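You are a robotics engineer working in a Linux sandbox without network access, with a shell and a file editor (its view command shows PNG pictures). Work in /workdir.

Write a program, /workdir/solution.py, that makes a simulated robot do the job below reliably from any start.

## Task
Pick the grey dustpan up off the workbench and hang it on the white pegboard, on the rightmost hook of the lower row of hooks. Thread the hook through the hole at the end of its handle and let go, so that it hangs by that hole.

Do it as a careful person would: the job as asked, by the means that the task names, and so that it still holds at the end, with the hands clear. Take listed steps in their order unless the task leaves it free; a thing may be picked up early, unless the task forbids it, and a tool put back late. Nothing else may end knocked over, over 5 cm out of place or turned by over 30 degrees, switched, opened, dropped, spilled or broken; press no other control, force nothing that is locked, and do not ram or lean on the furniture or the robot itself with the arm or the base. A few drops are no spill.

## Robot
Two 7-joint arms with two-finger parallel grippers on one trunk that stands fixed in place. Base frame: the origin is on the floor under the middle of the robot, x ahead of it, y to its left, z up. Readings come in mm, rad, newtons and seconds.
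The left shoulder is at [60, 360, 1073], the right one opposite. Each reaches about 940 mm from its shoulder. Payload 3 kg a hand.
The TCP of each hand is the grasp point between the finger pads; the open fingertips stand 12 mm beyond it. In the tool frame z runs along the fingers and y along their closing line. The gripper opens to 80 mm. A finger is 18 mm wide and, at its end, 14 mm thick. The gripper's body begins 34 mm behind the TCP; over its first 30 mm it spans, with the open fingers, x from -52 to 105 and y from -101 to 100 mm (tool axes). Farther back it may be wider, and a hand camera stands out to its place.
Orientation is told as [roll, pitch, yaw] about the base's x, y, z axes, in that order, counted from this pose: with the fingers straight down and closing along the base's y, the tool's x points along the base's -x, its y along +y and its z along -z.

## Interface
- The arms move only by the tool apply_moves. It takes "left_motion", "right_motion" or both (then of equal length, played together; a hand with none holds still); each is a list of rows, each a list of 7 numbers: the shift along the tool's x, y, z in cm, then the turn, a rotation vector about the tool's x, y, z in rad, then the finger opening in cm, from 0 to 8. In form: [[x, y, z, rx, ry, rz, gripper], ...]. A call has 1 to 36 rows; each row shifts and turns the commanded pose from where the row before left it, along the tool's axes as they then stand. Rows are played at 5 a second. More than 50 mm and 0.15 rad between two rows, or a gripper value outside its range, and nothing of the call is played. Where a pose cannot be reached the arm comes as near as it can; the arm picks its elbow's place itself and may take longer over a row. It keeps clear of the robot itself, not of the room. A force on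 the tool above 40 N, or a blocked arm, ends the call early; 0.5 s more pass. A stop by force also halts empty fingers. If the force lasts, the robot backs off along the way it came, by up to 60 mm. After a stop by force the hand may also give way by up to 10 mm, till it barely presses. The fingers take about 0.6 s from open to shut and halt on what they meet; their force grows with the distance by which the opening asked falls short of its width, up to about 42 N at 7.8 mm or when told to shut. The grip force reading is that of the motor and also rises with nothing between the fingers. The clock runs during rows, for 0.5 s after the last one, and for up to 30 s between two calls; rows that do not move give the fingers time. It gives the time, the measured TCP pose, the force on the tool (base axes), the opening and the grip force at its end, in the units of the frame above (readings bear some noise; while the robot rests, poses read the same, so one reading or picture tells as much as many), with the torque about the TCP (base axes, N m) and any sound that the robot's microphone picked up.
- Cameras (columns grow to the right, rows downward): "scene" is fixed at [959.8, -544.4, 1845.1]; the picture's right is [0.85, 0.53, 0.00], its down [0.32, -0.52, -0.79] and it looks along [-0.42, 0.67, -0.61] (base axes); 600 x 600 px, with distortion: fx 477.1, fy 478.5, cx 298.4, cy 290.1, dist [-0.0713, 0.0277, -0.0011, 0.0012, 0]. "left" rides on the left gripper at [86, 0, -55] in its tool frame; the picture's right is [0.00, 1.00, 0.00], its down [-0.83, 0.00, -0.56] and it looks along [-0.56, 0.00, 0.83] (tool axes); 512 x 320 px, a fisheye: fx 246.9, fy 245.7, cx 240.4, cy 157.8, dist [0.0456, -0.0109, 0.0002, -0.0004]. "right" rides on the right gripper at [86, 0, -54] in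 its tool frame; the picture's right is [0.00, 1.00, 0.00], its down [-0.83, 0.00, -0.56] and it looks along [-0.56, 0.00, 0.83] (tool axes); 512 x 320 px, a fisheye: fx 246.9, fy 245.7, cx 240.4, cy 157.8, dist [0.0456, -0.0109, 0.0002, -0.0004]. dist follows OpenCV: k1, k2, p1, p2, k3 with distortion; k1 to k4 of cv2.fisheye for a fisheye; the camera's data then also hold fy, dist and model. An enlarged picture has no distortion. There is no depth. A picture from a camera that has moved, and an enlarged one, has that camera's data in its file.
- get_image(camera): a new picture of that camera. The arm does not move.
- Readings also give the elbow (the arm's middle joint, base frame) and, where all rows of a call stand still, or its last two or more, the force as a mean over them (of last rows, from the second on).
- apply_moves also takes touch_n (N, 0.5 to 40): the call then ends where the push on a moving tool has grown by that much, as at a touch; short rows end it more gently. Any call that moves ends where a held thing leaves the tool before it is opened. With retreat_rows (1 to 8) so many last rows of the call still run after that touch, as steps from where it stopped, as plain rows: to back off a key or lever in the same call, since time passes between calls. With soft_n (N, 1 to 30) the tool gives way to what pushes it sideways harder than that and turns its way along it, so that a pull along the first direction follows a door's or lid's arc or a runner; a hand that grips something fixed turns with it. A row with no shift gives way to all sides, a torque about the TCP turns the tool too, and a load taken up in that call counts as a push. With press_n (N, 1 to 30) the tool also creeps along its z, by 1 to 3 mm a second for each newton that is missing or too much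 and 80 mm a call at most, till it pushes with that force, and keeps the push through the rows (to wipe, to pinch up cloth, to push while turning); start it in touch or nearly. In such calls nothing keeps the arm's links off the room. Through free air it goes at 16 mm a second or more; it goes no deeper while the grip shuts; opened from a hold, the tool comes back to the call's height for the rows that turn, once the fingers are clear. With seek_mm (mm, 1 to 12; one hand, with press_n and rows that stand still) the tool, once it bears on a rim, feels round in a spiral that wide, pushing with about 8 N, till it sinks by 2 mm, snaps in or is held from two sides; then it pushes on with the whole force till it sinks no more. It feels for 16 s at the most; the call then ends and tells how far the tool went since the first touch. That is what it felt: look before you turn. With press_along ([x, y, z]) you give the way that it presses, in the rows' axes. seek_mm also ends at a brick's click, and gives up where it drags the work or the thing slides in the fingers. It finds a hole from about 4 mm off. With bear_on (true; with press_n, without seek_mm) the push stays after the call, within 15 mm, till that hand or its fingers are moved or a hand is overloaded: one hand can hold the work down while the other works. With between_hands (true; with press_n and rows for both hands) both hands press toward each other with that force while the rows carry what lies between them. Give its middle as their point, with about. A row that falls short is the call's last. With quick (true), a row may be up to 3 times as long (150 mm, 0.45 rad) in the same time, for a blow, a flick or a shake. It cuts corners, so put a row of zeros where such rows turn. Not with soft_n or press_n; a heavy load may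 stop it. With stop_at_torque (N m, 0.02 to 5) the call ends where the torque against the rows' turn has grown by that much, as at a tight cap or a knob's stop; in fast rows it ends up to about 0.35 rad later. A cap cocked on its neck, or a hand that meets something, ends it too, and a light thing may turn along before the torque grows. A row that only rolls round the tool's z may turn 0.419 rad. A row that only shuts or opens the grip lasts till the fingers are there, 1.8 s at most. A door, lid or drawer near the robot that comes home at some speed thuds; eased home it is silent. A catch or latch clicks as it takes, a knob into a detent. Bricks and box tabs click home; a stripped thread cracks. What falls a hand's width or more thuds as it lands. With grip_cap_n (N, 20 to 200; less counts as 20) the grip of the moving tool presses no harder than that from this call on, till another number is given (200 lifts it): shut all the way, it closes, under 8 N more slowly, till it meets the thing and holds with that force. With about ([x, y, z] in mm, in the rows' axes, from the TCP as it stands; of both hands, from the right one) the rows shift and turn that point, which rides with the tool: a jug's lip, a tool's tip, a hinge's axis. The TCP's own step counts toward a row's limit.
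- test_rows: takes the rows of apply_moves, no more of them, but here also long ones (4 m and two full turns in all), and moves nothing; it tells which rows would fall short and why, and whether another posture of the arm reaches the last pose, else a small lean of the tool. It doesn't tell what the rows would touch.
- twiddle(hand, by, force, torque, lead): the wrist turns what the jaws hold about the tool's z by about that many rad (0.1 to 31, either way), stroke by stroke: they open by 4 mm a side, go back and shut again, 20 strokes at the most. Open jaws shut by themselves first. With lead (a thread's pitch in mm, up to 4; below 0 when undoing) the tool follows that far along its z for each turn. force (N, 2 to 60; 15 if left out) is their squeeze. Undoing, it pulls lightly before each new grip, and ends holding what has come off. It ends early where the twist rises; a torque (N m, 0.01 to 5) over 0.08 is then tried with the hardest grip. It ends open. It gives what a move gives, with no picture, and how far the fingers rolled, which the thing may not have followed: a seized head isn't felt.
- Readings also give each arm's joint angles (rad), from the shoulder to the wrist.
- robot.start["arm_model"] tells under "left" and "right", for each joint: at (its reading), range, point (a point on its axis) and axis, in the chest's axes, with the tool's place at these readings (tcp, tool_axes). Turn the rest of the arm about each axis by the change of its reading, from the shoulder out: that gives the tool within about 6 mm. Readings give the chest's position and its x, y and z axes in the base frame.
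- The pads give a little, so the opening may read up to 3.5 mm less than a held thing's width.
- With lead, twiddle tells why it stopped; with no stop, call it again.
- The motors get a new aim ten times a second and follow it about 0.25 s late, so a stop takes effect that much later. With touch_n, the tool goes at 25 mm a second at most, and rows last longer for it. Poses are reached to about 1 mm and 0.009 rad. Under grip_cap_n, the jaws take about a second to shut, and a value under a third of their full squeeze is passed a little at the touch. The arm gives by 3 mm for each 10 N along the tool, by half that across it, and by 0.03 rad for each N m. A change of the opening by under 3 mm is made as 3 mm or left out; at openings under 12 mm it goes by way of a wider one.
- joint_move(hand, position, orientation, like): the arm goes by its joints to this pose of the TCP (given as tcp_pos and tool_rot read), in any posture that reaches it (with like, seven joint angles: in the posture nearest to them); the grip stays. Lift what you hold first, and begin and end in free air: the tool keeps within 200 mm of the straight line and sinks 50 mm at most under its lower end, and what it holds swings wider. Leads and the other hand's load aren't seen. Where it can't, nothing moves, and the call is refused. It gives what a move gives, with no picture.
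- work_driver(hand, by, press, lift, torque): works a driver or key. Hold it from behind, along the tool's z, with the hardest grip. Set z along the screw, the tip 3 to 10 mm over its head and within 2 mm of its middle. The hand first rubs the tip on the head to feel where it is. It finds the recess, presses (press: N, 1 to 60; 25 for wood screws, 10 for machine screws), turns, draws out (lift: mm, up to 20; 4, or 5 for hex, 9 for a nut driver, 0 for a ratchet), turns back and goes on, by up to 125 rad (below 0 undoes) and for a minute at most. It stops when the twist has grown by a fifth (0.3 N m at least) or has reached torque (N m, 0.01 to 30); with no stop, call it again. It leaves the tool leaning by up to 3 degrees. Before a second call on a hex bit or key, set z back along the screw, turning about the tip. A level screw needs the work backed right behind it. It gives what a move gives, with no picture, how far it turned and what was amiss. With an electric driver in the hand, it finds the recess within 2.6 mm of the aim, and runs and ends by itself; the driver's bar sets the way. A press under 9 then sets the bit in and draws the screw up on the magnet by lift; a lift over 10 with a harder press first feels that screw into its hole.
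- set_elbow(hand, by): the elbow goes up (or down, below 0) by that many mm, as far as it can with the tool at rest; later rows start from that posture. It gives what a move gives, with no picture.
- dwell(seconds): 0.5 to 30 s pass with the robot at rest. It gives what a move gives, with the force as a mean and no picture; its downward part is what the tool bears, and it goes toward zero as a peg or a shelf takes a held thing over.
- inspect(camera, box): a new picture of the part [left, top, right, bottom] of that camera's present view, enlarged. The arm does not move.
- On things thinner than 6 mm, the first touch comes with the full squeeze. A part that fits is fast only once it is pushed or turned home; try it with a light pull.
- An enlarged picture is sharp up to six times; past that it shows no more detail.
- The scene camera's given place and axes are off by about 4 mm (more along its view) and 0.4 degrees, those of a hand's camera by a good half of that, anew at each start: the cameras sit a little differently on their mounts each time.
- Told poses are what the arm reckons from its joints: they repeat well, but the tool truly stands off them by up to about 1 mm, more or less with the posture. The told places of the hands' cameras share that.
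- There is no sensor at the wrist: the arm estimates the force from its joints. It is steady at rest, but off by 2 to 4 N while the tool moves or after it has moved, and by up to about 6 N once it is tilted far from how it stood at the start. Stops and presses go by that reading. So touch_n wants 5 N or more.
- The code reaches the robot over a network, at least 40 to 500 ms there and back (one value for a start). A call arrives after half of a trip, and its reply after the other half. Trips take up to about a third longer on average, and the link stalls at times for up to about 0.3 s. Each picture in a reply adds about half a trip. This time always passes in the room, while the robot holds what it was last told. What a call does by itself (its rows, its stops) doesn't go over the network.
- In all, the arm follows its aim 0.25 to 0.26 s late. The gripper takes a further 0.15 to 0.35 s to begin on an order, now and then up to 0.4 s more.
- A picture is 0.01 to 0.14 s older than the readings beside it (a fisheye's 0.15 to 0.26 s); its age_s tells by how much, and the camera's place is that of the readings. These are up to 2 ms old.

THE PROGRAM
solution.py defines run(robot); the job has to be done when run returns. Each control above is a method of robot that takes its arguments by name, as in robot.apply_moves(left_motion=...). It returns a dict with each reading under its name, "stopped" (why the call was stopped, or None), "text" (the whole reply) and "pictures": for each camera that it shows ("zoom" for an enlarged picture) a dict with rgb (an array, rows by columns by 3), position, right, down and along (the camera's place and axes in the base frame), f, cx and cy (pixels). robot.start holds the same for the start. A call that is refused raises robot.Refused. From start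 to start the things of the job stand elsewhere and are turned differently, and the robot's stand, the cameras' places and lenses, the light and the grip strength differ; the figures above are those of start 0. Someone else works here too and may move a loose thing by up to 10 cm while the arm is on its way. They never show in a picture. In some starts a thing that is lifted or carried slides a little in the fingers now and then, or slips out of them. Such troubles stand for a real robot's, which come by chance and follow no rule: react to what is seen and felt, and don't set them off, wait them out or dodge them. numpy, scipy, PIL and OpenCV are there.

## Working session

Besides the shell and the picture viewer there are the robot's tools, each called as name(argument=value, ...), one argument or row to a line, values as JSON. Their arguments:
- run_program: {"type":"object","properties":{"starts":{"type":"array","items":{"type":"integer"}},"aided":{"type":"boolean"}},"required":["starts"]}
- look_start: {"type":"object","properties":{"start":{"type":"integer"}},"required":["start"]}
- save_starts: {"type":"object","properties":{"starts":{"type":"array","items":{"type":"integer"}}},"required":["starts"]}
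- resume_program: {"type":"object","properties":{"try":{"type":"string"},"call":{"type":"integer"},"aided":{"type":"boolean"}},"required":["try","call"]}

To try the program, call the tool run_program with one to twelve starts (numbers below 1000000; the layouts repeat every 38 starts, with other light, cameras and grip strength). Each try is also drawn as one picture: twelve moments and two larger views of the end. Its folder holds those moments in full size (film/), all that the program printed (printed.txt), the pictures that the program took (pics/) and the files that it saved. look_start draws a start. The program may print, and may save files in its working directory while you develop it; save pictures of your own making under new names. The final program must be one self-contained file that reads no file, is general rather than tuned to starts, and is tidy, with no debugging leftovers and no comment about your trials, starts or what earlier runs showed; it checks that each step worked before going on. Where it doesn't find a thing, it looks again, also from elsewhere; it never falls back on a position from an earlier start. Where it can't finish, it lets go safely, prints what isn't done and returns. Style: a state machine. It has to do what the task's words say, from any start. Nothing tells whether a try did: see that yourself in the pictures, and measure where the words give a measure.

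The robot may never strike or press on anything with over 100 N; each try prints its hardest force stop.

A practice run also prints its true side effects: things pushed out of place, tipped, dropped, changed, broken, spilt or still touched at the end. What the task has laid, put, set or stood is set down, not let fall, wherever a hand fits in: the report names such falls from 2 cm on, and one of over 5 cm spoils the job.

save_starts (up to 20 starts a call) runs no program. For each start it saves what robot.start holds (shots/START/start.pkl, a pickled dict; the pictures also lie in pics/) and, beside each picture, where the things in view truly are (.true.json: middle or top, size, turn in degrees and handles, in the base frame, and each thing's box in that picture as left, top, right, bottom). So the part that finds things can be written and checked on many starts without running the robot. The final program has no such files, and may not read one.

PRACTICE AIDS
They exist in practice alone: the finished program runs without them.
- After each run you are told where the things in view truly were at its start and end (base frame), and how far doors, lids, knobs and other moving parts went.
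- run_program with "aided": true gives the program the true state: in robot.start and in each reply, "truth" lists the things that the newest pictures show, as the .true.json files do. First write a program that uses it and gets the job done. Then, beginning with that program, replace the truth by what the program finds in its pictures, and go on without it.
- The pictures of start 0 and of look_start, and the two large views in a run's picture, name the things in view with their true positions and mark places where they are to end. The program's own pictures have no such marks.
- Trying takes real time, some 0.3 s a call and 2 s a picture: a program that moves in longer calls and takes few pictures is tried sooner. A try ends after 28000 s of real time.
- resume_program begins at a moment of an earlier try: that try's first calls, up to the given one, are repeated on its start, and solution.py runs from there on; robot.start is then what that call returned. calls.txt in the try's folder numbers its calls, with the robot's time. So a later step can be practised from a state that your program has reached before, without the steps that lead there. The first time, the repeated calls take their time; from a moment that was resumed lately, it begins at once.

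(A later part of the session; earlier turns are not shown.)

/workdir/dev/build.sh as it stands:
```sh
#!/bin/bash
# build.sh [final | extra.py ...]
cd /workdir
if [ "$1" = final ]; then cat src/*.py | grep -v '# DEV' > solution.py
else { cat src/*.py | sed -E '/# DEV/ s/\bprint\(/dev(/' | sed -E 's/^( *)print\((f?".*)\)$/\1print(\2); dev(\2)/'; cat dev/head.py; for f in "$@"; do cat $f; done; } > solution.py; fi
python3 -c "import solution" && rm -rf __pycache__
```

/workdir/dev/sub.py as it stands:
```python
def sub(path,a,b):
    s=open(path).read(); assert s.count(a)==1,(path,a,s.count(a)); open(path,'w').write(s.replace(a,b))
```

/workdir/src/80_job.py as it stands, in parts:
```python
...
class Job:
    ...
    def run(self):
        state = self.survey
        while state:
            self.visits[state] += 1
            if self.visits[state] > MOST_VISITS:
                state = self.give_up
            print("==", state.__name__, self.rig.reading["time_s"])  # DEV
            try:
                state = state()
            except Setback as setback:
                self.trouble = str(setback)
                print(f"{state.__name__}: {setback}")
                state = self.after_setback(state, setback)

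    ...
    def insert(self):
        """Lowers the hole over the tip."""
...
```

```bash
cd /workdir && python3 dev/sum.py 043 | cut -c1-330; awk '/== plan/{p=1} /== align/{p=0} p' runs/043_start408/log.txt | cut -c1-200 | head -62; cat /tmp/t42_all.txt
```

```text
350 F24 dr 0.81 hk 3 0.63 mg 12 ly 1.21 mv 8 held 0.76 lean [19, 18] tr 40.0 sg [0.49, 0.49] hm 0.3 ins [0.24, -6.09, 14.15] thF 7 hang [0.66] {'plan': 2, 'reach': 2, 'grasp': 2} stops 0 ref 0 OK
388 F27 dr 0.85 hk 3 0.63 mg 16 ly 1.19 mv 3 held 0.68 lean [4, 3] tr 40.0 sg [0.43, 0.5] hm 0.5 ins [0.03, -6.35, 13.62] thF 6 hang [0.65] {'plan': 3, 'reach': 3, 'grasp': 3, 'seek_pan': 2, 'lift': 2} stops 0 ref 0 OK
408 F43 dr 0.81 hk 3 0.65 mg 25 ly 1.56 mv 2 held 0.73 lean [12, 17] tr 40.0 sg [0.42, 0.44] hm 0.6 ins [0.33, -6.44, 14.19] thF 5 hang [0.65] {'plan': 2, 'reach': 2, 'grasp': 2, 'lift': 2, 'carry': 2} stops 0 ref 0 OK
== plan 76.8
pick 13.34 20.54 -75.0 12.0 12.0 0.0 [ 1.27 -1.11 -1.11 2.8 -1.19 1.19 -2.04] [ 0.91 0.06 -0.46 1.33 -0.24 1.12 -2.87]
== reach 76.8
lying [0.72 0.86] 0.79
moved 2.36 0.00 
== grasp 97.6
lying [0.71 0.84] 0.81
moved 0.74 0.00 
squeeze 22.1 44.0 [-2.8 -1.3 -0.3]
== lift 111.3
held 0.79
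 grip [-75.03 1.08 -7.74] lean 12.18 hole [ 224.58 -298.17 -409.28] F [-0.6 -0.8 -4.1] lag [ 0.11 -0.04 0.97]
== carry 114.5
hang margins 25.0 25.0 [ 0.82 0.06 -0.36 1.33 -0.25 1.11 -2.86]
transport [ 39. 49. 57. 68. 81. 97. 110. 125. 142. 156. 156. 156. 156. 156. 156. 156. 156. 149. 139. 132. 122. 93. 66. 40.] [0. 0. 0. 0. 0. 0. 0. 0. 0. 0. 0. 0. 0. 0. 0. 0. 0. 0. 0. 0. 0. 0. 0. 0.]
dropped: time_s: 121.3 left_tcp_pos: [329.9 398.7 1449.8] left_tool_rot: [0.00 0.0 -0.00] left_ft_force: [0.1 0.1 0.7] left_ft_torque: [0.01 -0.08 0.11] left_gripper_width: 80.1 left_gripper_force: 0.
carry: the dustpan slipped out of the fingers
== recover 121.3
== seek_pan 132.1
[ [0.28 0.49 0.45] [0.25 0.26 0.21] ]
propped [0.35 0.63 0.85] 0.61 12.23 0.20 [ -1.44 -11.36]
== plan 133.4
pick 29.82 25.0 -75.0 19.99 19.99 0.0 [ 1. -0.32 -0.72 2.61 -0.82 0.64 -2.34] [ 0.77 -0.02 -0.29 1.5 -0.36 0.9 -2.79]
== reach 133.4
lying [0.75 0.88] 0.87
moved 1.70 0.00 
== grasp 153.2
lying [0.75 0.83] 0.77
moved 0.57 0.00 
squeeze 22.1 43.1 [-1.3 5.8 -1.3]
== lift 166.8
held 0.79
 grip [-73.5 0.9 -8.77] lean 17.14 hole [ 155.39 -214.13 -395.29] F [ 0.3 -2.1 -3.5] lag [-0.06 -0.02 0.26]
== carry 169.9
hang margins 25.0 25.0 [ 0.77 0.01 -0.3 1.44 -0.32 0.98 -2.82]
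transport [ 44. 68. 93. 95. 93. 96. 95. 93. 91. 88. 85. 81. 91. 102. 97. 91. 87. 83. 76. 68. 61. 53. 47. 40.] [0. 0. 0. 0. 0. 0. 0. 0. 0. 0. 0. 0. 0. 0. 0. 0. 0. 0. 0. 0. 0. 0. 0. 0.]
 astray 11.78 [ 0.94 -0.42 -0.55 2.24 -0.8 0.8 -2.36] [ 0.85 -0.4 -0.48 2.25 -0.75 0.77 -2.38]
held 0.76
 grip [-73.34 0.76 -9.08] lean 16.97 hole [ 139.28 -140.59 -148.67] F [ 0.6 -0.8 -4.3] lag [-1.61 0.21 -0.28]
 astray 41.36 [ 1.03 -0.48 -0.56 2.03 -0.71 0.88 -2.59] [ 0.74 -0.43 -0.35 2.05 -0.54 0.8 -2.69]
held 0.73
 grip [-73.21 0.81 -8.9 ] lean 16.92 hole [ 124.83 -141.79 -12.87] F [ 0.4 0.1 -3.4] lag [-0. -0.1 0.2]
 astray 3.72 [ 0.8 -0.21 -0.31 1.75 -0.42 0.89 -2.75] [ 0.74 -0.2 -0.26 1.74 -0.4 0.89 -2.77]
held 0.76
 grip [-73.35 1.13 -9.15] lean 16.91 hole [ 36.36 -112.33 35.03] F [ 0.8 -0.3 -4.2] lag [ 0.32 -0.08 0.13]
 astray 1.47 [ 0.8 0.01 -0.33 1.45 -0.32 0.97 -2.81] [ 0.77 0.01 -0.3 1.44 -0.32 0.98 -2.82]
held 0.78
 grip [-72.89 1.09 -8.82] lean 16.68 hole [ -0.1 -69.01 63.64] F [ 0.1 0.8 -3.2] lag [0.03 0.26 0.12]
55 17 0.83 [ 0.15  2.52 -0.05] [-1.53  0.99 -2.37  0.01] 0.21
215 25 0.7 [3.54 3.19 0.48] [ 0.23 -4.91 10.91 -0.07] 0.06
226 36 0.8 [1.76 2.78 1.01] [  2.28  -6.82 -10.15  -1.72] 0.11
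227 37 0.74 [ 5.64  4.73 -1.9 ] [ 1.93  0.8  -5.04  0.11] 0.2
237 9 0.66 [-0.54  1.48  3.21] [ 1.81 -6.65 -5.52 -1.1 ] 0.13
88 drill std [3.74 3.35 1.04] pan std [2.89 3.47 4.07 0.59]
```

```bash
cd /workdir && python3 - <<'E'
import sys; sys.path.insert(0,'dev')
from sub import sub
sub('src/80_job.py','''            except Setback as setback:
                self.trouble = str(setback)''','''            except (Setback, self.rig.robot.Refused) as setback:
                self.trouble = str(setback)''')
E
dev/build.sh final; wc solution.py; grep -n "DEV\|dev(\|open(\|truth\|pickle\|import os\|time\.\|TODO" solution.py; echo "--prints"; grep -n "print(" solution.py; echo "--long"; awk 'length>120{print FILENAME": "FNR": "length}' solution.py; echo "--comments"; grep -n "^ *#" solution.py | grep -v -- "-----" | cut -c1-170; python3 -m pyflakes solution.py 2>&1 | head; python3 - <<'E'
import ast,re,collections
src=open('/workdir/solution.py').read(); t=ast.parse(src)
names=[n.name for n in ast.walk(t) if isinstance(n,(ast.FunctionDef,ast.ClassDef))]+[x.id for n in t.body if isinstance(n,ast.Assign) for y in n.targets for x in ast.walk(y) if isinstance(x,ast.Name)]
print('once:',[n for n in set(names) if len(re.findall(r'\b'+n+r'\b',src))<2])
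for f in ast.walk(t):
    if isinstance(f,ast.FunctionDef):
        st={n.id for n in ast.walk(f) if isinstance(n,ast.Name) and isinstance(n.ctx,ast.Store)}|{a.arg for a in f.args.args}; ld={n.id for n in ast.walk(f) if isinstance(n,ast.Name) and isinstance(n.ctx,ast.Load)}
        if st-ld-{'_','self'}: print(f.name,st-ld)
print(re.findall(r'\n\n\n\n+',src), [l for l in src.split('\n') if l!=l.rstrip()])
E
```

```text
 1980 11865 97649 solution.py
--prints
1574:                print(f"{state.__name__}: {setback}")
1919:        print("check: the dustpan does not hang on the hook")
1927:            print(f"finish: {setback}")
1928:        print("Done: the dustpan hangs by its hole on the rightmost hook of the lower row.")
1975:                print(f"give_up: {setback}")
1976:        print(f"Not done: the dustpan is not hung on its hook, as {self.trouble or 'the steps did not hold'}.")
--long
--comments
120:# Dustpan frame: origin in the middle of the hole, x toward the handle's end, z along the hole,
121:# on the open side.
136:# Board and hook frames: x to the right, y into the wall, z up. The hook's origin is the bend of its
137:# right prong.
145:# Board frame: the wall, the space far to the left that is not looked at, and what stands out of the board.
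149:# Hook frame: the shelf and the hooks to its left, and the hooks above it.
152:# Drill frame: origin on the bench under the spindle, y from the drill's front toward its column.
153:# Its green foot and head, its bulky grey parts, and the room that its slim parts take.
161:# Base frame: the robot's own stand, and the space behind and beside it that it has no view of.
181:# The dustpan pivots in the fingers where its weight acts on a longer lever than this, for each newton of grip.
203:# The dustpan is turned aside on the hook so that its tray passes the end of the shelf.
208:# The way of the hole round the bend: swing in degrees, y and z from the bend.
243:# The elbow's angle when the arm is stretched.
246:# Balls that cover each link, from the shoulder, with all joints at zero: (link, centre, radius).
256:# The gripper's body and its camera, in the tool frame.
351:# The fingers feel their way down to the handle, and may stop so far short of the planned grip.
354:# All searches draw from one generator, so that a search that is repeated tries other ways.
1145:# The fingers' force on a handle, as a multiple of their force when shut on nothing.
1293:# With less lean than this, the hand's camera would meet the hook's tip.
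1538:# Where to look for the board (hand, heading in degrees), for its hooks (camera's place in the board
1539:# frame), at the hook (bearing and elevation in degrees) and for the dustpan (x, y on the bench).
python3.13: No module named pyflakes
once: []
[] []
```

run_program(
  starts=[570,571,572,573,574,575,576,577,578,579,580,581],
)

```text
start 570: the program ran to its end; ended at 284 s after 142 calls; force stops 0; side effects: none; picture: runs/044_start570/film.png
truly, at the start (base frame, mm): dustpan middle [494.0, -1.0, 912.0], turned 106.0 degrees; bottom right pegboard hook top [698.0, 602.0, 1403.0], turned -45.0 degrees
truly, at the end (base frame, mm): dustpan middle [701.0, 570.0, 1243.0], turned -107.0 degrees; bottom right pegboard hook top [698.0, 602.0, 1403.0], turned -45.0 degrees
truly, parts that move: borer switch turns from -12 (shut) to 12 (open) degrees: -12 at the start, -12 to -12 on the way, -12 at the end; borer feed lever turns from 0 (shut) to 80 (open) degrees: -0 at the start, -0 to -0 on the way, -0 at the end; borer spindle slides from 0 (shut) to 55 (open) mm: -0 at the start, -0 to -0 on the way, -0 at the end; fifty millimetre screws drawer slides from 0 (shut) to 125 (open) mm: 0 at the start, 0 to 0 on the way, 0 at the end; wing nuts drawer slides from 0 (shut) to 125 (open) mm: 0 at the start, 0 to 0 on the way, 0 at the end; magnets drawer slides from 0 (shut) to 125 (open) mm: -0 at the start, -0 to -0 on the way, -0 at the end; wall anchors drawer slides from 0 (shut) to 125 (open) mm: 0 at the start, 0 to 0 on the way, 0 at the end
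lift: the dustpan slipped out of the fingers
Done: the dustpan hangs by its hole on the rightmost hook of the lower row.

start 571: the program ran to its end; ended at 172 s after 110 calls; force stops 0; side effects: none; picture: runs/044_start571/film.png
truly, at the start (base frame, mm): dustpan middle [470.0, -2.0, 912.0], turned -99.0 degrees; bottom right pegboard hook top [663.0, 566.0, 1403.0], turned -45.0 degrees; borer switch middle [692.0, 16.0, 1200.0], turned to -12.0 degrees (shut -12.0, open 12.0)
truly, at the end (base frame, mm): dustpan middle [665.0, 534.0, 1243.0], turned -109.0 degrees; bottom right pegboard hook top [663.0, 566.0, 1403.0], turned -45.0 degrees; cloth tape reel middle [528.0, 712.0, 1232.0], turned -45.0 degrees
truly, parts that move: borer switch turns from -12 (shut) to 12 (open) degrees: -12 at the start, -12 to -12 on the way, -12 at the end; borer feed lever turns from 0 (shut) to 80 (open) degrees: -0 at the start, -0 to -0 on the way, -0 at the end; borer spindle slides from 0 (shut) to 55 (open) mm: -0 at the start, -0 to -0 on the way, -0 at the end
Done: the dustpan hangs by its hole on the rightmost hook of the lower row.

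start 572: the program ran to its end; ended at 208 s after 127 calls; force stops 0; side effects: none; picture: runs/044_start572/film.png
truly, at the start (base frame, mm): dustpan middle [429.0, -149.0, 912.0], turned -144.0 degrees; bottom right pegboard hook top [627.0, 390.0, 1403.0], turned -45.0 degrees; cloth tape reel middle [493.0, 535.0, 1232.0], turned -45.0 degrees; borer switch middle [656.0, -161.0, 1200.0], turned to -12.0 degrees (shut -12.0, open 12.0)
truly, at the end (base frame, mm): dustpan middle [631.0, 358.0, 1243.0], turned -106.0 degrees; bottom right pegboard hook top [627.0, 390.0, 1403.0], turned -45.0 degrees; cloth tape reel middle [493.0, 535.0, 1232.0], turned -45.0 degrees; cork block middle [394.0, 634.0, 1223.0], turned -38.0 degrees; masking tape reel middle [302.0, 726.0, 1226.0], turned -45.0 degrees
truly, parts that move: borer switch turns from -12 (shut) to 12 (open) degrees: -12 at the start, -12 to -12 on the way, -12 at the end; borer feed lever turns from 0 (shut) to 80 (open) degrees: -0 at the start, -0 to -0 on the way, -0 at the end; borer spindle slides from 0 (shut) to 55 (open) mm: -0 at the start, -0 to -0 on the way, -0 at the end
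lift: the dustpan slipped out of the fingers
Done: the dustpan hangs by its hole on the rightmost hook of the lower row.

start 573: the program ran to its end; ended at 196 s after 115 calls; force stops 0; side effects: none; picture: runs/044_start573/film.png
truly, at the start (base frame, mm): dustpan middle [554.0, 43.0, 912.0], turned -164.0 degrees; bottom right pegboard hook top [698.0, 531.0, 1403.0], turned -45.0 degrees; borer feed lever middle [810.0, -85.0, 1298.0], turned to -0.0 degrees (shut 0.0, open 80.0); borer switch middle [727.0, -20.0, 1200.0], turned to -12.0 degrees (shut -12.0, open 12.0)
truly, at the end (base frame, mm): dustpan middle [701.0, 499.0, 1244.0], turned -109.0 degrees; bottom right pegboard hook top [698.0, 531.0, 1403.0], turned -45.0 degrees; cloth tape reel middle [564.0, 677.0, 1232.0], turned -45.0 degrees
truly, parts that move: borer feed lever turns from 0 (shut) to 80 (open) degrees: -0 at the start, -0 to -0 on the way, -0 at the end; borer switch turns from -12 (shut) to 12 (open) degrees: -12 at the start, -12 to -12 on the way, -12 at the end; borer spindle slides from 0 (shut) to 55 (open) mm: -0 at the start, -0 to -0 on the way, -0 at the end
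Done: the dustpan hangs by its hole on the rightmost hook of the lower row.

start 574: the program ran to its end; ended at 239 s after 138 calls; force stops 0; side effects: none; picture: runs/044_start574/film.png
truly, at the start (base frame, mm): dustpan middle [595.0, -187.0, 912.0], turned 178.0 degrees; bottom right pegboard hook top [698.0, 531.0, 1403.0], turned -45.0 degrees
truly, at the end (base frame, mm): dustpan middle [701.0, 499.0, 1243.0], turned -107.0 degrees; bottom right pegboard hook top [698.0, 531.0, 1403.0], turned -45.0 degrees; cloth tape reel middle [564.0, 677.0, 1232.0], turned -45.0 degrees
truly, parts that move: borer switch turns from -12 (shut) to 12 (open) degrees: -12 at the start, -12 to -12 on the way, -12 at the end; borer spindle slides from 0 (shut) to 55 (open) mm: -0 at the start, -0 to -0 on the way, -0 at the end; borer feed lever turns from 0 (shut) to 80 (open) degrees: -0 at the start, -0 to -0 on the way, -0 at the end
lift: the dustpan slipped out of the fingers
Done: the dustpan hangs by its hole on the rightmost hook of the lower row.

start 575: the program ran to its end; ended at 162 s after 110 calls; force stops 0; side effects: none; picture: runs/044_start575/film.png
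truly, at the start (base frame, mm): dustpan middle [511.0, -99.0, 912.0], turned 173.0 degrees; bottom right pegboard hook top [663.0, 566.0, 1403.0], turned -45.0 degrees; borer feed lever middle [775.0, -50.0, 1298.0], turned to -0.0 degrees (shut 0.0, open 80.0); borer switch middle [692.0, 16.0, 1200.0], turned to -12.0 degrees (shut -12.0, open 12.0)
truly, at the end (base frame, mm): dustpan middle [666.0, 535.0, 1243.0], turned -108.0 degrees; bottom right pegboard hook top [663.0, 566.0, 1403.0], turned -45.0 degrees; cloth tape reel middle [528.0, 712.0, 1232.0], turned -45.0 degrees
truly, parts that move: borer feed lever turns from 0 (shut) to 80 (open) degrees: -0 at the start, -0 to -0 on the way, -0 at the end; borer switch turns from -12 (shut) to 12 (open) degrees: -12 at the start, -12 to -12 on the way, -12 at the end; borer spindle slides from 0 (shut) to 55 (open) mm: -0 at the start, -0 to -0 on the way, -0 at the end
Done: the dustpan hangs by its hole on the rightmost hook of the lower row.

start 576: the program ran to its end; ended at 219 s after 114 calls; force stops 0; side effects: none; picture: runs/044_start576/film.png
truly, at the start (base frame, mm): dustpan middle [549.0, 82.0, 912.0], turned 167.0 degrees; bottom right pegboard hook top [734.0, 637.0, 1403.0], turned -45.0 degrees
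truly, at the end (base frame, mm): dustpan middle [737.0, 606.0, 1243.0], turned -108.0 degrees; bottom right pegboard hook top [734.0, 637.0, 1403.0], turned -45.0 degrees
truly, parts that move: borer switch turns from -12 (shut) to 12 (open) degrees: -12 at the start, -12 to -12 on the way, -12 at the end; borer feed lever turns from 0 (shut) to 80 (open) degrees: -0 at the start, -0 to -0 on the way, -0 at the end; borer spindle slides from 0 (shut) to 55 (open) mm: -0 at the start, -0 to -0 on the way, -0 at the end
Done: the dustpan hangs by its hole on the rightmost hook of the lower row.

start 577: the program ran to its end; ended at 215 s after 117 calls; force stops 0; side effects: none; picture: runs/044_start577/film.png
truly, at the start (base frame, mm): dustpan middle [589.0, 21.0, 912.0], turned 146.0 degrees; bottom right pegboard hook top [769.0, 602.0, 1403.0], turned -45.0 degrees
truly, at the end (base frame, mm): dustpan middle [771.0, 569.0, 1244.0], turned -107.0 degrees; bottom right pegboard hook top [769.0, 602.0, 1403.0], turned -45.0 degrees
truly, parts that move: borer switch turns from -12 (shut) to 12 (open) degrees: -12 at the start, -12 to -12 on the way, -12 at the end; borer feed lever turns from 0 (shut) to 80 (open) degrees: -0 at the start, -0 to -0 on the way, -0 at the end; borer spindle slides from 0 (shut) to 55 (open) mm: -0 at the start, -0 to -0 on the way, -0 at the end
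Done: the dustpan hangs by its hole on the rightmost hook of the lower row.

start 578: the program ran to its end; ended at 222 s after 143 calls; force stops 0; side effects: none; picture: runs/044_start578/film.png
truly, at the start (base frame, mm): dustpan middle [275.0, -420.0, 912.0], turned 83.0 degrees; bottom right pegboard hook top [819.0, -169.0, 1403.0], turned -90.0 degrees
truly, at the end (base frame, mm): dustpan middle [798.0, -193.0, 1243.0], turned -156.0 degrees; bottom right pegboard hook top [819.0, -169.0, 1403.0], turned -90.0 degrees; borer switch middle [450.0, -578.0, 1200.0], turned to -12.0 degrees (shut -12.0, open 12.0); borer feed lever middle [463.0, -683.0, 1298.0], turned to -0.0 degrees (shut 0.0, open 80.0); first aid cabinet door middle [201.0, 656.0, 1650.0], turned to 0.0 degrees (shut 0.0, open 105.0); forty millimetre screws drawer middle [315.0, 714.0, 1286.0], slid to 0.0 (shut 0.0, open 125.0); thirty millimetre wood screw middle [219.0, 698.0, 1277.0], turned 115.0 degrees; thirty millimetre wood screw middle [229.0, 708.0, 1277.0], turned -69.0 degrees; fifty millimetre screws drawer middle [430.0, 714.0, 1286.0], slid to 0.0 (shut 0.0, open 125.0); thirty millimetre screws drawer middle [200.0, 715.0, 1286.0], slid to 0.0 (shut 0.0, open 125.0); nuts drawer middle [315.0, 714.0, 1224.0], slid to 0.0 (shut 0.0, open 125.0); wing nuts drawer middle [430.0, 714.0, 1224.0], slid to 0.0 (shut 0.0, open 125.0); joining bolts drawer middle [200.0, 715.0, 1224.0], slid to -0.0 (shut 0.0, open 125.0); borer spindle middle [500.0, -600.0, 1110.0], slid to -0.0 (shut 0.0, open 55.0); plinth clips drawer middle [315.0, 714.0, 1162.0], slid to -0.0 (shut 0.0, open 125.0); twenty-five millimetre screws drawer middle [85.0, 715.0, 1286.0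], slid to -0.0 (shut 0.0, open 125.0)
truly, parts that move: first aid cabinet door turns from 0 (shut) to 105 (open) degrees: 0 at the start, 0 to 0 on the way, 0 at the end; forty millimetre screws drawer slides from 0 (shut) to 125 (open) mm: 0 at the start, 0 to 0 on the way, 0 at the end; fifty millimetre screws drawer slides from 0 (shut) to 125 (open) mm: 0 at the start, 0 to 0 on the way, 0 at the end; thirty millimetre screws drawer slides from 0 (shut) to 125 (open) mm: 0 at the start, 0 to 0 on the way, 0 at the end; nuts drawer slides from 0 (shut) to 125 (open) mm: 0 at the start, 0 to 0 on the way, 0 at the end; wing nuts drawer slides from 0 (shut) to 125 (open) mm: 0 at the start, 0 to 0 on the way, 0 at the end; joining bolts drawer slides from 0 (shut) to 125 (open) mm: -0 at the start, -0 to -0 on the way, -0 at the end; plinth clips drawer slides from 0 (shut) to 125 (open) mm: -0 at the start, -0 to -0 on the way, -0 at the end
Done: the dustpan hangs by its hole on the rightmost hook of the lower row.

start 579: the program ran to its end; ended at 194 s after 115 calls; force stops 0; side effects: none; picture: runs/044_start579/film.png
truly, at the start (base frame, mm): dustpan middle [607.0, -42.0, 912.0], turned -176.0 degrees; bottom right pegboard hook top [769.0, 602.0, 1403.0], turned -45.0 degrees
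truly, at the end (base frame, mm): dustpan middle [771.0, 569.0, 1244.0], turned -107.0 degrees; bottom right pegboard hook top [769.0, 602.0, 1403.0], turned -45.0 degrees
truly, parts that move: borer switch turns from -12 (shut) to 12 (open) degrees: -12 at the start, -12 to -12 on the way, -12 at the end; borer feed lever turns from 0 (shut) to 80 (open) degrees: -0 at the start, -0 to -0 on the way, -0 at the end; borer spindle slides from 0 (shut) to 55 (open) mm: -0 at the start, -0 to -0 on the way, -0 at the end
Done: the dustpan hangs by its hole on the rightmost hook of the lower row.

start 580: the program ran to its end; ended at 174 s after 107 calls; force stops 0; side effects: none; picture: runs/044_start580/film.png
truly, at the start (base frame, mm): dustpan middle [433.0, -202.0, 912.0], turned 98.0 degrees; bottom right pegboard hook top [627.0, 390.0, 1403.0], turned -45.0 degrees; cloth tape reel middle [493.0, 535.0, 1232.0], turned -45.0 degrees
truly, at the end (base frame, mm): dustpan middle [629.0, 357.0, 1244.0], turned -109.0 degrees; bottom right pegboard hook top [627.0, 390.0, 1403.0], turned -45.0 degrees; cloth tape reel middle [493.0, 535.0, 1232.0], turned -45.0 degrees; cork block middle [394.0, 634.0, 1223.0], turned -38.0 degrees; masking tape reel middle [302.0, 726.0, 1226.0], turned -45.0 degrees
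truly, parts that move: borer switch turns from -12 (shut) to 12 (open) degrees: -12 at the start, -12 to -12 on the way, -12 at the end; borer feed lever turns from 0 (shut) to 80 (open) degrees: -0 at the start, -0 to -0 on the way, -0 at the end; borer spindle slides from 0 (shut) to 55 (open) mm: -0 at the start, -0 to -0 on the way, -0 at the end
Done: the dustpan hangs by its hole on the rightmost hook of the lower row.

start 581: the program ran to its end; ended at 179 s after 112 calls; force stops 0; side effects: none; picture: runs/044_start581/film.png
truly, at the start (base frame, mm): dustpan middle [595.0, -57.0, 912.0], turned 170.0 degrees; bottom right pegboard hook top [734.0, 566.0, 1403.0], turned -45.0 degrees; borer feed lever middle [846.0, -50.0, 1298.0], turned to -0.0 degrees (shut 0.0, open 80.0); borer switch middle [762.0, 16.0, 1200.0], turned to -12.0 degrees (shut -12.0, open 12.0)
truly, at the end (base frame, mm): dustpan middle [737.0, 535.0, 1243.0], turned -108.0 degrees; bottom right pegboard hook top [734.0, 566.0, 1403.0], turned -45.0 degrees
truly, parts that move: borer feed lever turns from 0 (shut) to 80 (open) degrees: -0 at the start, -0 to -0 on the way, -0 at the end; borer switch turns from -12 (shut) to 12 (open) degrees: -12 at the start, -12 to -12 on the way, -12 at the end; borer spindle slides from 0 (shut) to 55 (open) mm: -0 at the start, -0 to -0 on the way, -0 at the end
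Done: the dustpan hangs by its hole on the rightmost hook of the lower row.
```

View /workdir/runs/044_start570/film.png

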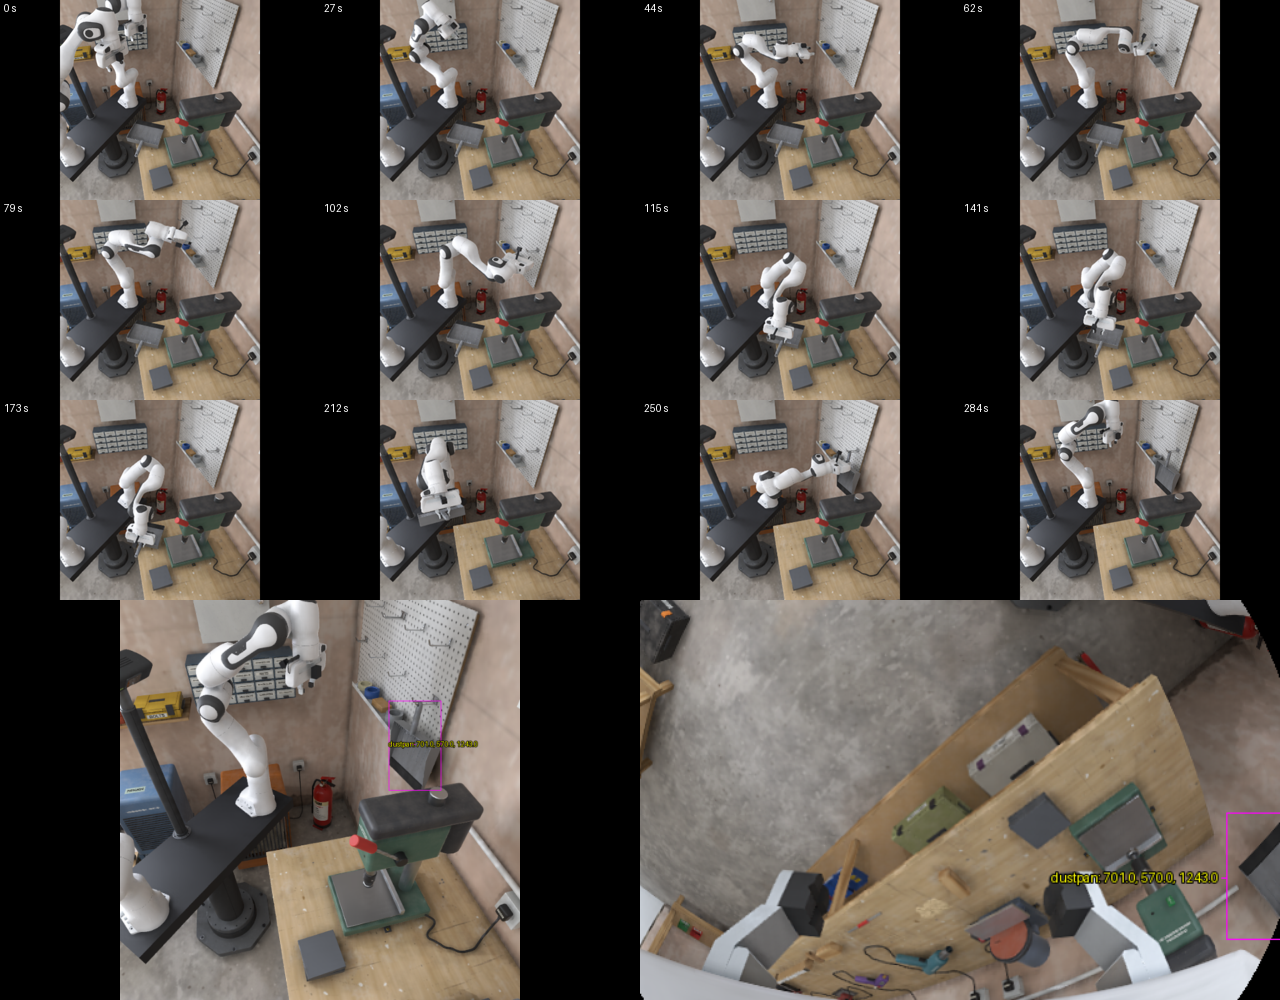

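```bash
cd /workdir && cat > dev/ends.py <<'E'
import sys,glob,cv2,numpy as np
I=[]
for d in sorted(sum((glob.glob(f'/workdir/runs/{r}_start*') for r in sys.argv[1:]),[]),key=lambda d:int(d.split('start')[-1])):
    im=cv2.resize(cv2.imread(sorted(glob.glob(d+'/pics/*_zoom.png'))[-1]),(320,320),interpolation=cv2.INTER_AREA); cv2.putText(im,d.split('start')[-1],(3,16),0,.6,(0,255,255),2); I.append(im)
I+=[I[0]*0]*(-len(I)%4)
cv2.imwrite('/workdir/dev/a.jpg',np.vstack([np.hstack(I[k:k+4]) for k in range(0,len(I),4)]),[1,88])
E
python3 dev/ends.py 044
```

```text
(no output)
```

View /workdir/dev/a.jpg

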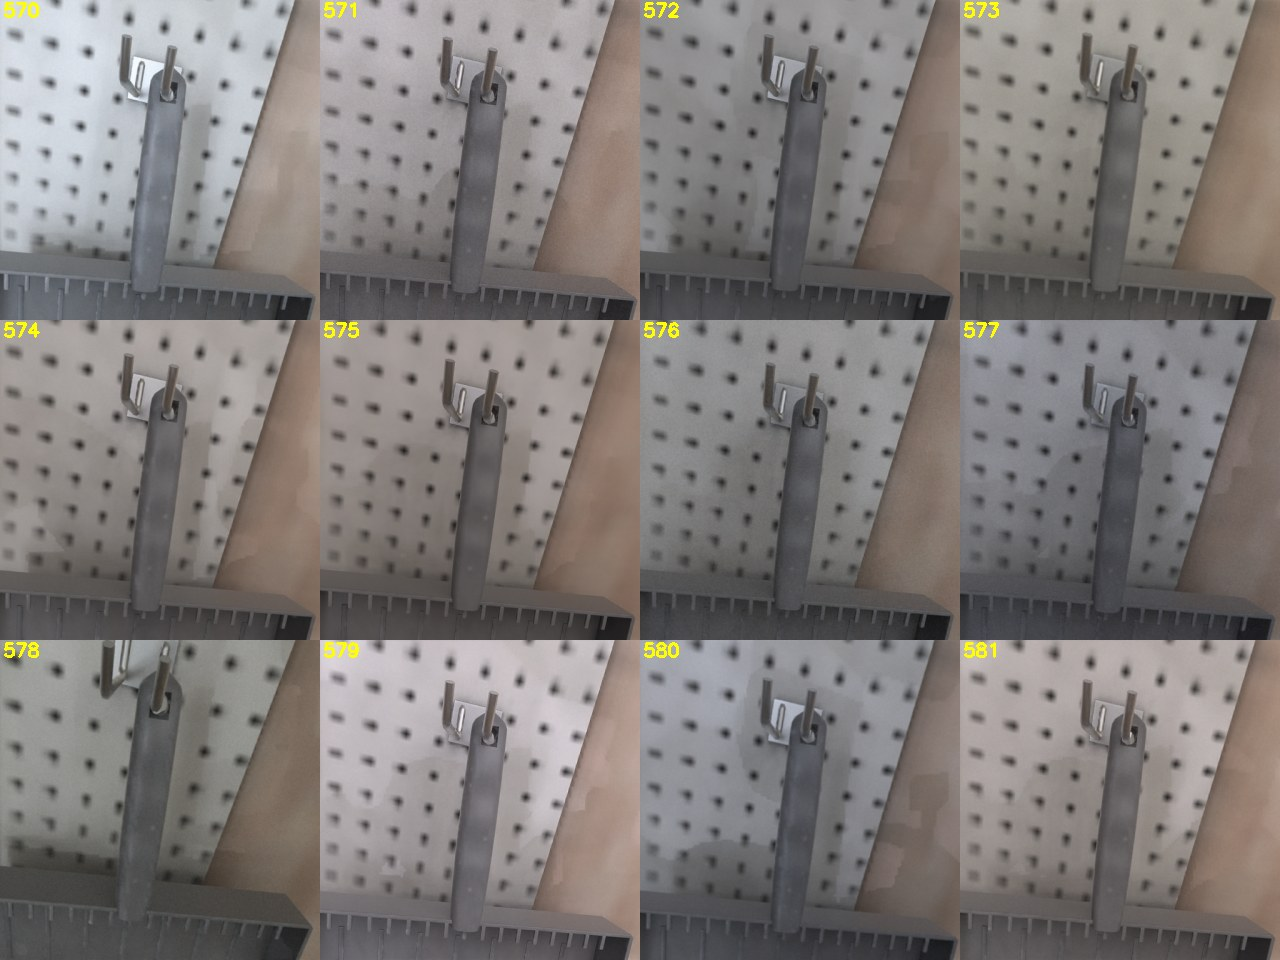

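run_program(
  starts=[582,583,584,585,586,587,588,589,590,591,592,593],
)

```text
start 582: the program ran to its end; ended at 291 s after 154 calls; force stops 0; side effects: none; picture: runs/045_start582/film.png
truly, at the start (base frame, mm): dustpan middle [441.0, -260.0, 912.0], turned -174.0 degrees; bottom right pegboard hook top [819.0, -68.0, 1403.0], turned -90.0 degrees; borer switch middle [450.0, -478.0, 1200.0], turned to -12.0 degrees (shut -12.0, open 12.0); borer feed lever middle [463.0, -583.0, 1298.0], turned to -0.0 degrees (shut 0.0, open 80.0)
truly, at the end (base frame, mm): dustpan middle [798.0, -93.0, 1244.0], turned -153.0 degrees; bottom right pegboard hook top [819.0, -68.0, 1403.0], turned -90.0 degrees; borer feed lever middle [463.0, -583.0, 1298.0], turned to -0.0 degrees (shut 0.0, open 80.0); borer switch middle [450.0, -478.0, 1200.0], turned to -12.0 degrees (shut -12.0, open 12.0); borer spindle middle [500.0, -500.0, 1110.0], slid to -0.0 (shut 0.0, open 55.0); forty millimetre screws drawer middle [315.0, 815.0, 1286.0], slid to 0.0 (shut 0.0, open 125.0)
truly, parts that move: borer switch turns from -12 (shut) to 12 (open) degrees: -12 at the start, -12 to -12 on the way, -12 at the end; borer feed lever turns from 0 (shut) to 80 (open) degrees: -0 at the start, -0 to -0 on the way, -0 at the end; first aid cabinet door turns from 0 (shut) to 105 (open) degrees: 0 at the start, 0 to 0 on the way, 0 at the end; forty millimetre screws drawer slides from 0 (shut) to 125 (open) mm: 0 at the start, 0 to 0 on the way, 0 at the end; borer spindle slides from 0 (shut) to 55 (open) mm: -0 at the start, -0 to -0 on the way, -0 at the end
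reach: the right arm found no free way
reach: the right arm found no free way
lift: the dustpan slipped out of the fingers
Done: the dustpan hangs by its hole on the rightmost hook of the lower row.

start 583: the program ran to its end; ended at 173 s after 114 calls; force stops 0; side effects: none; picture: runs/045_start583/film.png
truly, at the start (base frame, mm): dustpan middle [535.0, 120.0, 912.0], turned -126.0 degrees; bottom right pegboard hook top [733.0, 637.0, 1403.0], turned -45.0 degrees
truly, at the end (base frame, mm): dustpan middle [736.0, 606.0, 1243.0], turned -109.0 degrees; bottom right pegboard hook top [733.0, 637.0, 1403.0], turned -45.0 degrees
truly, parts that move: borer switch turns from -12 (shut) to 12 (open) degrees: -12 at the start, -12 to -12 on the way, -12 at the end; borer spindle slides from 0 (shut) to 55 (open) mm: -0 at the start, -0 to -0 on the way, -0 at the end; borer feed lever turns from 0 (shut) to 80 (open) degrees: -0 at the start, -0 to -0 on the way, -0 at the end
Done: the dustpan hangs by its hole on the rightmost hook of the lower row.

start 584: the program ran to its end; ended at 157 s after 113 calls; force stops 0; side effects: none; picture: runs/045_start584/film.png
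truly, at the start (base frame, mm): dustpan middle [509.0, 62.0, 912.0], turned -114.0 degrees; bottom right pegboard hook top [698.0, 602.0, 1403.0], turned -45.0 degrees; borer feed lever middle [810.0, -14.0, 1298.0], turned to -0.0 degrees (shut 0.0, open 80.0)
truly, at the end (base frame, mm): dustpan middle [701.0, 570.0, 1243.0], turned -108.0 degrees; bottom right pegboard hook top [698.0, 602.0, 1403.0], turned -45.0 degrees
truly, parts that move: borer feed lever turns from 0 (shut) to 80 (open) degrees: -0 at the start, -0 to -0 on the way, -0 at the end; borer switch turns from -12 (shut) to 12 (open) degrees: -12 at the start, -12 to -12 on the way, -12 at the end; borer spindle slides from 0 (shut) to 55 (open) mm: -0 at the start, -0 to -0 on the way, -0 at the end
Done: the dustpan hangs by its hole on the rightmost hook of the lower row.

start 585: the program ran to its end; ended at 163 s after 107 calls; force stops 0; side effects: none; picture: runs/045_start585/film.png
truly, at the start (base frame, mm): dustpan middle [430.0, -173.0, 912.0], turned 117.0 degrees; bottom right pegboard hook top [627.0, 390.0, 1403.0], turned -45.0 degrees; cloth tape reel middle [493.0, 535.0, 1232.0], turned -45.0 degrees; cork block middle [394.0, 634.0, 1223.0], turned -38.0 degrees; borer switch middle [656.0, -161.0, 1200.0], turned to -12.0 degrees (shut -12.0, open 12.0)
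truly, at the end (base frame, mm): dustpan middle [631.0, 358.0, 1243.0], turned -107.0 degrees; bottom right pegboard hook top [627.0, 390.0, 1403.0], turned -45.0 degrees; cloth tape reel middle [493.0, 535.0, 1232.0], turned -45.0 degrees; cork block middle [394.0, 634.0, 1223.0], turned -38.0 degrees; masking tape reel middle [302.0, 726.0, 1226.0], turned -45.0 degrees
truly, parts that move: borer switch turns from -12 (shut) to 12 (open) degrees: -12 at the start, -12 to -12 on the way, -12 at the end; borer feed lever turns from 0 (shut) to 80 (open) degrees: -0 at the start, -0 to -0 on the way, -0 at the end; borer spindle slides from 0 (shut) to 55 (open) mm: -0 at the start, -0 to -0 on the way, -0 at the end
Done: the dustpan hangs by its hole on the rightmost hook of the lower row.

start 586: the program ran to its end; ended at 163 s after 112 calls; force stops 0; side effects: none; picture: runs/045_start586/film.png
truly, at the start (base frame, mm): dustpan middle [502.0, 95.0, 912.0], turned -128.0 degrees; bottom right pegboard hook top [698.0, 602.0, 1403.0], turned -45.0 degrees; borer feed lever middle [810.0, -14.0, 1298.0], turned to -0.0 degrees (shut 0.0, open 80.0); door offcut middle [755.0, -277.0, 907.0], turned -41.0 degrees
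truly, at the end (base frame, mm): dustpan middle [700.0, 569.0, 1244.0], turned -109.0 degrees; bottom right pegboard hook top [698.0, 602.0, 1403.0], turned -45.0 degrees
truly, parts that move: borer feed lever turns from 0 (shut) to 80 (open) degrees: -0 at the start, -0 to -0 on the way, -0 at the end; borer switch turns from -12 (shut) to 12 (open) degrees: -12 at the start, -12 to -12 on the way, -12 at the end; borer spindle slides from 0 (shut) to 55 (open) mm: -0 at the start, -0 to -0 on the way, -0 at the end
Done: the dustpan hangs by its hole on the rightmost hook of the lower row.

start 587: the program ran to its end; ended at 173 s after 121 calls; force stops 0; side effects: none; picture: runs/045_start587/film.png
truly, at the start (base frame, mm): dustpan middle [339.0, -386.0, 912.0], turned 113.0 degrees; bottom right pegboard hook top [869.0, -118.0, 1403.0], turned -90.0 degrees; borer switch middle [500.0, -528.0, 1200.0], turned to -12.0 degrees (shut -12.0, open 12.0); borer feed lever middle [513.0, -633.0, 1298.0], turned to -0.0 degrees (shut 0.0, open 80.0)
truly, at the end (base frame, mm): dustpan middle [847.0, -143.0, 1244.0], turned -154.0 degrees; bottom right pegboard hook top [869.0, -118.0, 1403.0], turned -90.0 degrees; borer feed lever middle [513.0, -633.0, 1298.0], turned to -0.0 degrees (shut 0.0, open 80.0); borer switch middle [500.0, -528.0, 1200.0], turned to -12.0 degrees (shut -12.0, open 12.0); forty millimetre screws drawer middle [365.0, 765.0, 1286.0], slid to 0.0 (shut 0.0, open 125.0); borer spindle middle [550.0, -550.0, 1110.0], slid to -0.0 (shut 0.0, open 55.0); fifty millimetre screws drawer middle [480.0, 765.0, 1286.0], slid to 0.0 (shut 0.0, open 125.0); nuts drawer middle [365.0, 765.0, 1224.0], slid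 to 0.0 (shut 0.0, open 125.0)
truly, parts that move: borer switch turns from -12 (shut) to 12 (open) degrees: -12 at the start, -12 to -12 on the way, -12 at the end; borer feed lever turns from 0 (shut) to 80 (open) degrees: -0 at the start, -0 to -0 on the way, -0 at the end; first aid cabinet door turns from 0 (shut) to 105 (open) degrees: 0 at the start, 0 to 0 on the way, 0 at the end; forty millimetre screws drawer slides from 0 (shut) to 125 (open) mm: 0 at the start, 0 to 0 on the way, 0 at the end; fifty millimetre screws drawer slides from 0 (shut) to 125 (open) mm: 0 at the start, 0 to 0 on the way, 0 at the end; nuts drawer slides from 0 (shut) to 125 (open) mm: 0 at the start, 0 to 0 on the way, 0 at the end; borer spindle slides from 0 (shut) to 55 (open) mm: -0 at the start, -0 to -0 on the way, -0 at the end
Done: the dustpan hangs by its hole on the rightmost hook of the lower row.

start 588: the program ran to its end; ended at 161 s after 111 calls; force stops 0; side effects: none; picture: runs/045_start588/film.png
truly, at the start (base frame, mm): dustpan middle [438.0, 38.0, 912.0], turned -137.0 degrees; bottom right pegboard hook top [663.0, 566.0, 1403.0], turned -45.0 degrees; borer switch middle [692.0, 16.0, 1200.0], turned to -12.0 degrees (shut -12.0, open 12.0)
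truly, at the end (base frame, mm): dustpan middle [666.0, 535.0, 1243.0], turned -108.0 degrees; bottom right pegboard hook top [663.0, 566.0, 1403.0], turned -45.0 degrees; cloth tape reel middle [528.0, 712.0, 1232.0], turned -45.0 degrees
truly, parts that move: borer switch turns from -12 (shut) to 12 (open) degrees: -12 at the start, -12 to -12 on the way, -12 at the end; borer spindle slides from 0 (shut) to 55 (open) mm: -0 at the start, -0 to -0 on the way, -0 at the end; borer feed lever turns from 0 (shut) to 80 (open) degrees: -0 at the start, -0 to -0 on the way, -0 at the end
Done: the dustpan hangs by its hole on the rightmost hook of the lower row.

start 589: the program ran to its end; ended at 182 s after 115 calls; force stops 0; side effects: none; picture: runs/045_start589/film.png
truly, at the start (base frame, mm): dustpan middle [503.0, -101.0, 912.0], turned -77.0 degrees; bottom right pegboard hook top [698.0, 531.0, 1403.0], turned -45.0 degrees
truly, at the end (base frame, mm): dustpan middle [701.0, 499.0, 1243.0], turned -106.0 degrees; bottom right pegboard hook top [698.0, 531.0, 1403.0], turned -45.0 degrees; cloth tape reel middle [564.0, 677.0, 1232.0], turned -45.0 degrees
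truly, parts that move: borer switch turns from -12 (shut) to 12 (open) degrees: -12 at the start, -12 to -12 on the way, -12 at the end; borer spindle slides from 0 (shut) to 55 (open) mm: -0 at the start, -0 to -0 on the way, -0 at the end; borer feed lever turns from 0 (shut) to 80 (open) degrees: -0 at the start, -0 to -0 on the way, -0 at the end
Done: the dustpan hangs by its hole on the rightmost hook of the lower row.

start 590: the program ran to its end; ended at 178 s after 115 calls; force stops 0; side effects: none; picture: runs/045_start590/film.png
truly, at the start (base frame, mm): dustpan middle [608.0, 20.0, 912.0], turned 156.0 degrees; bottom right pegboard hook top [769.0, 602.0, 1403.0], turned -45.0 degrees
truly, at the end (base frame, mm): dustpan middle [772.0, 570.0, 1243.0], turned -105.0 degrees; bottom right pegboard hook top [769.0, 602.0, 1403.0], turned -45.0 degrees
truly, parts that move: borer switch turns from -12 (shut) to 12 (open) degrees: -12 at the start, -12 to -12 on the way, -12 at the end; borer feed lever turns from 0 (shut) to 80 (open) degrees: -0 at the start, -0 to -0 on the way, -0 at the end; borer spindle slides from 0 (shut) to 55 (open) mm: -0 at the start, -0 to -0 on the way, -0 at the end
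Done: the dustpan hangs by its hole on the rightmost hook of the lower row.

start 591: the program ran to its end; ended at 175 s after 117 calls; force stops 0; side effects: none; picture: runs/045_start591/film.png
truly, at the start (base frame, mm): dustpan middle [498.0, 34.0, 912.0], turned 149.0 degrees; bottom right pegboard hook top [698.0, 602.0, 1403.0], turned -45.0 degrees; borer feed lever middle [810.0, -14.0, 1298.0], turned to -0.0 degrees (shut 0.0, open 80.0)
truly, at the end (base frame, mm): dustpan middle [700.0, 569.0, 1244.0], turned -107.0 degrees; bottom right pegboard hook top [698.0, 602.0, 1403.0], turned -45.0 degrees
truly, parts that move: borer feed lever turns from 0 (shut) to 80 (open) degrees: -0 at the start, -0 to -0 on the way, -0 at the end; borer switch turns from -12 (shut) to 12 (open) degrees: -12 at the start, -12 to -12 on the way, -12 at the end; borer spindle slides from 0 (shut) to 55 (open) mm: -0 at the start, -0 to -0 on the way, -0 at the end
Done: the dustpan hangs by its hole on the rightmost hook of the lower row.

start 592: the program ran to its end; ended at 158 s after 109 calls; force stops 0; side effects: none; picture: runs/045_start592/film.png
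truly, at the start (base frame, mm): dustpan middle [496.0, -110.0, 912.0], turned -54.0 degrees; bottom right pegboard hook top [698.0, 460.0, 1403.0], turned -45.0 degrees
truly, at the end (base frame, mm): dustpan middle [701.0, 429.0, 1243.0], turned -109.0 degrees; bottom right pegboard hook top [698.0, 460.0, 1403.0], turned -45.0 degrees; cloth tape reel middle [564.0, 606.0, 1232.0], turned -45.0 degrees; cork block middle [465.0, 705.0, 1223.0], turned -38.0 degrees
truly, parts that move: borer switch turns from -12 (shut) to 12 (open) degrees: -12 at the start, -12 to -12 on the way, -12 at the end; borer feed lever turns from 0 (shut) to 80 (open) degrees: -0 at the start, -0 to -0 on the way, -0 at the end; borer spindle slides from 0 (shut) to 55 (open) mm: -0 at the start, -0 to -0 on the way, -0 at the end
Done: the dustpan hangs by its hole on the rightmost hook of the lower row.

start 593: the program ran to its end; ended at 156 s after 116 calls; force stops 0; side effects: none; picture: runs/045_start593/film.png
truly, at the start (base frame, mm): dustpan middle [550.0, -145.0, 912.0], turned 129.0 degrees; bottom right pegboard hook top [698.0, 531.0, 1403.0], turned -45.0 degrees; borer feed lever middle [810.0, -85.0, 1298.0], turned to -0.0 degrees (shut 0.0, open 80.0); borer switch middle [727.0, -20.0, 1200.0], turned to -12.0 degrees (shut -12.0, open 12.0)
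truly, at the end (base frame, mm): dustpan middle [701.0, 499.0, 1243.0], turned -107.0 degrees; bottom right pegboard hook top [698.0, 531.0, 1403.0], turned -45.0 degrees; cloth tape reel middle [564.0, 677.0, 1232.0], turned -45.0 degrees
truly, parts that move: borer feed lever turns from 0 (shut) to 80 (open) degrees: -0 at the start, -0 to -0 on the way, -0 at the end; borer switch turns from -12 (shut) to 12 (open) degrees: -12 at the start, -12 to -12 on the way, -12 at the end; borer spindle slides from 0 (shut) to 55 (open) mm: -0 at the start, -0 to -0 on the way, -0 at the end
Done: the dustpan hangs by its hole on the rightmost hook of the lower row.
```

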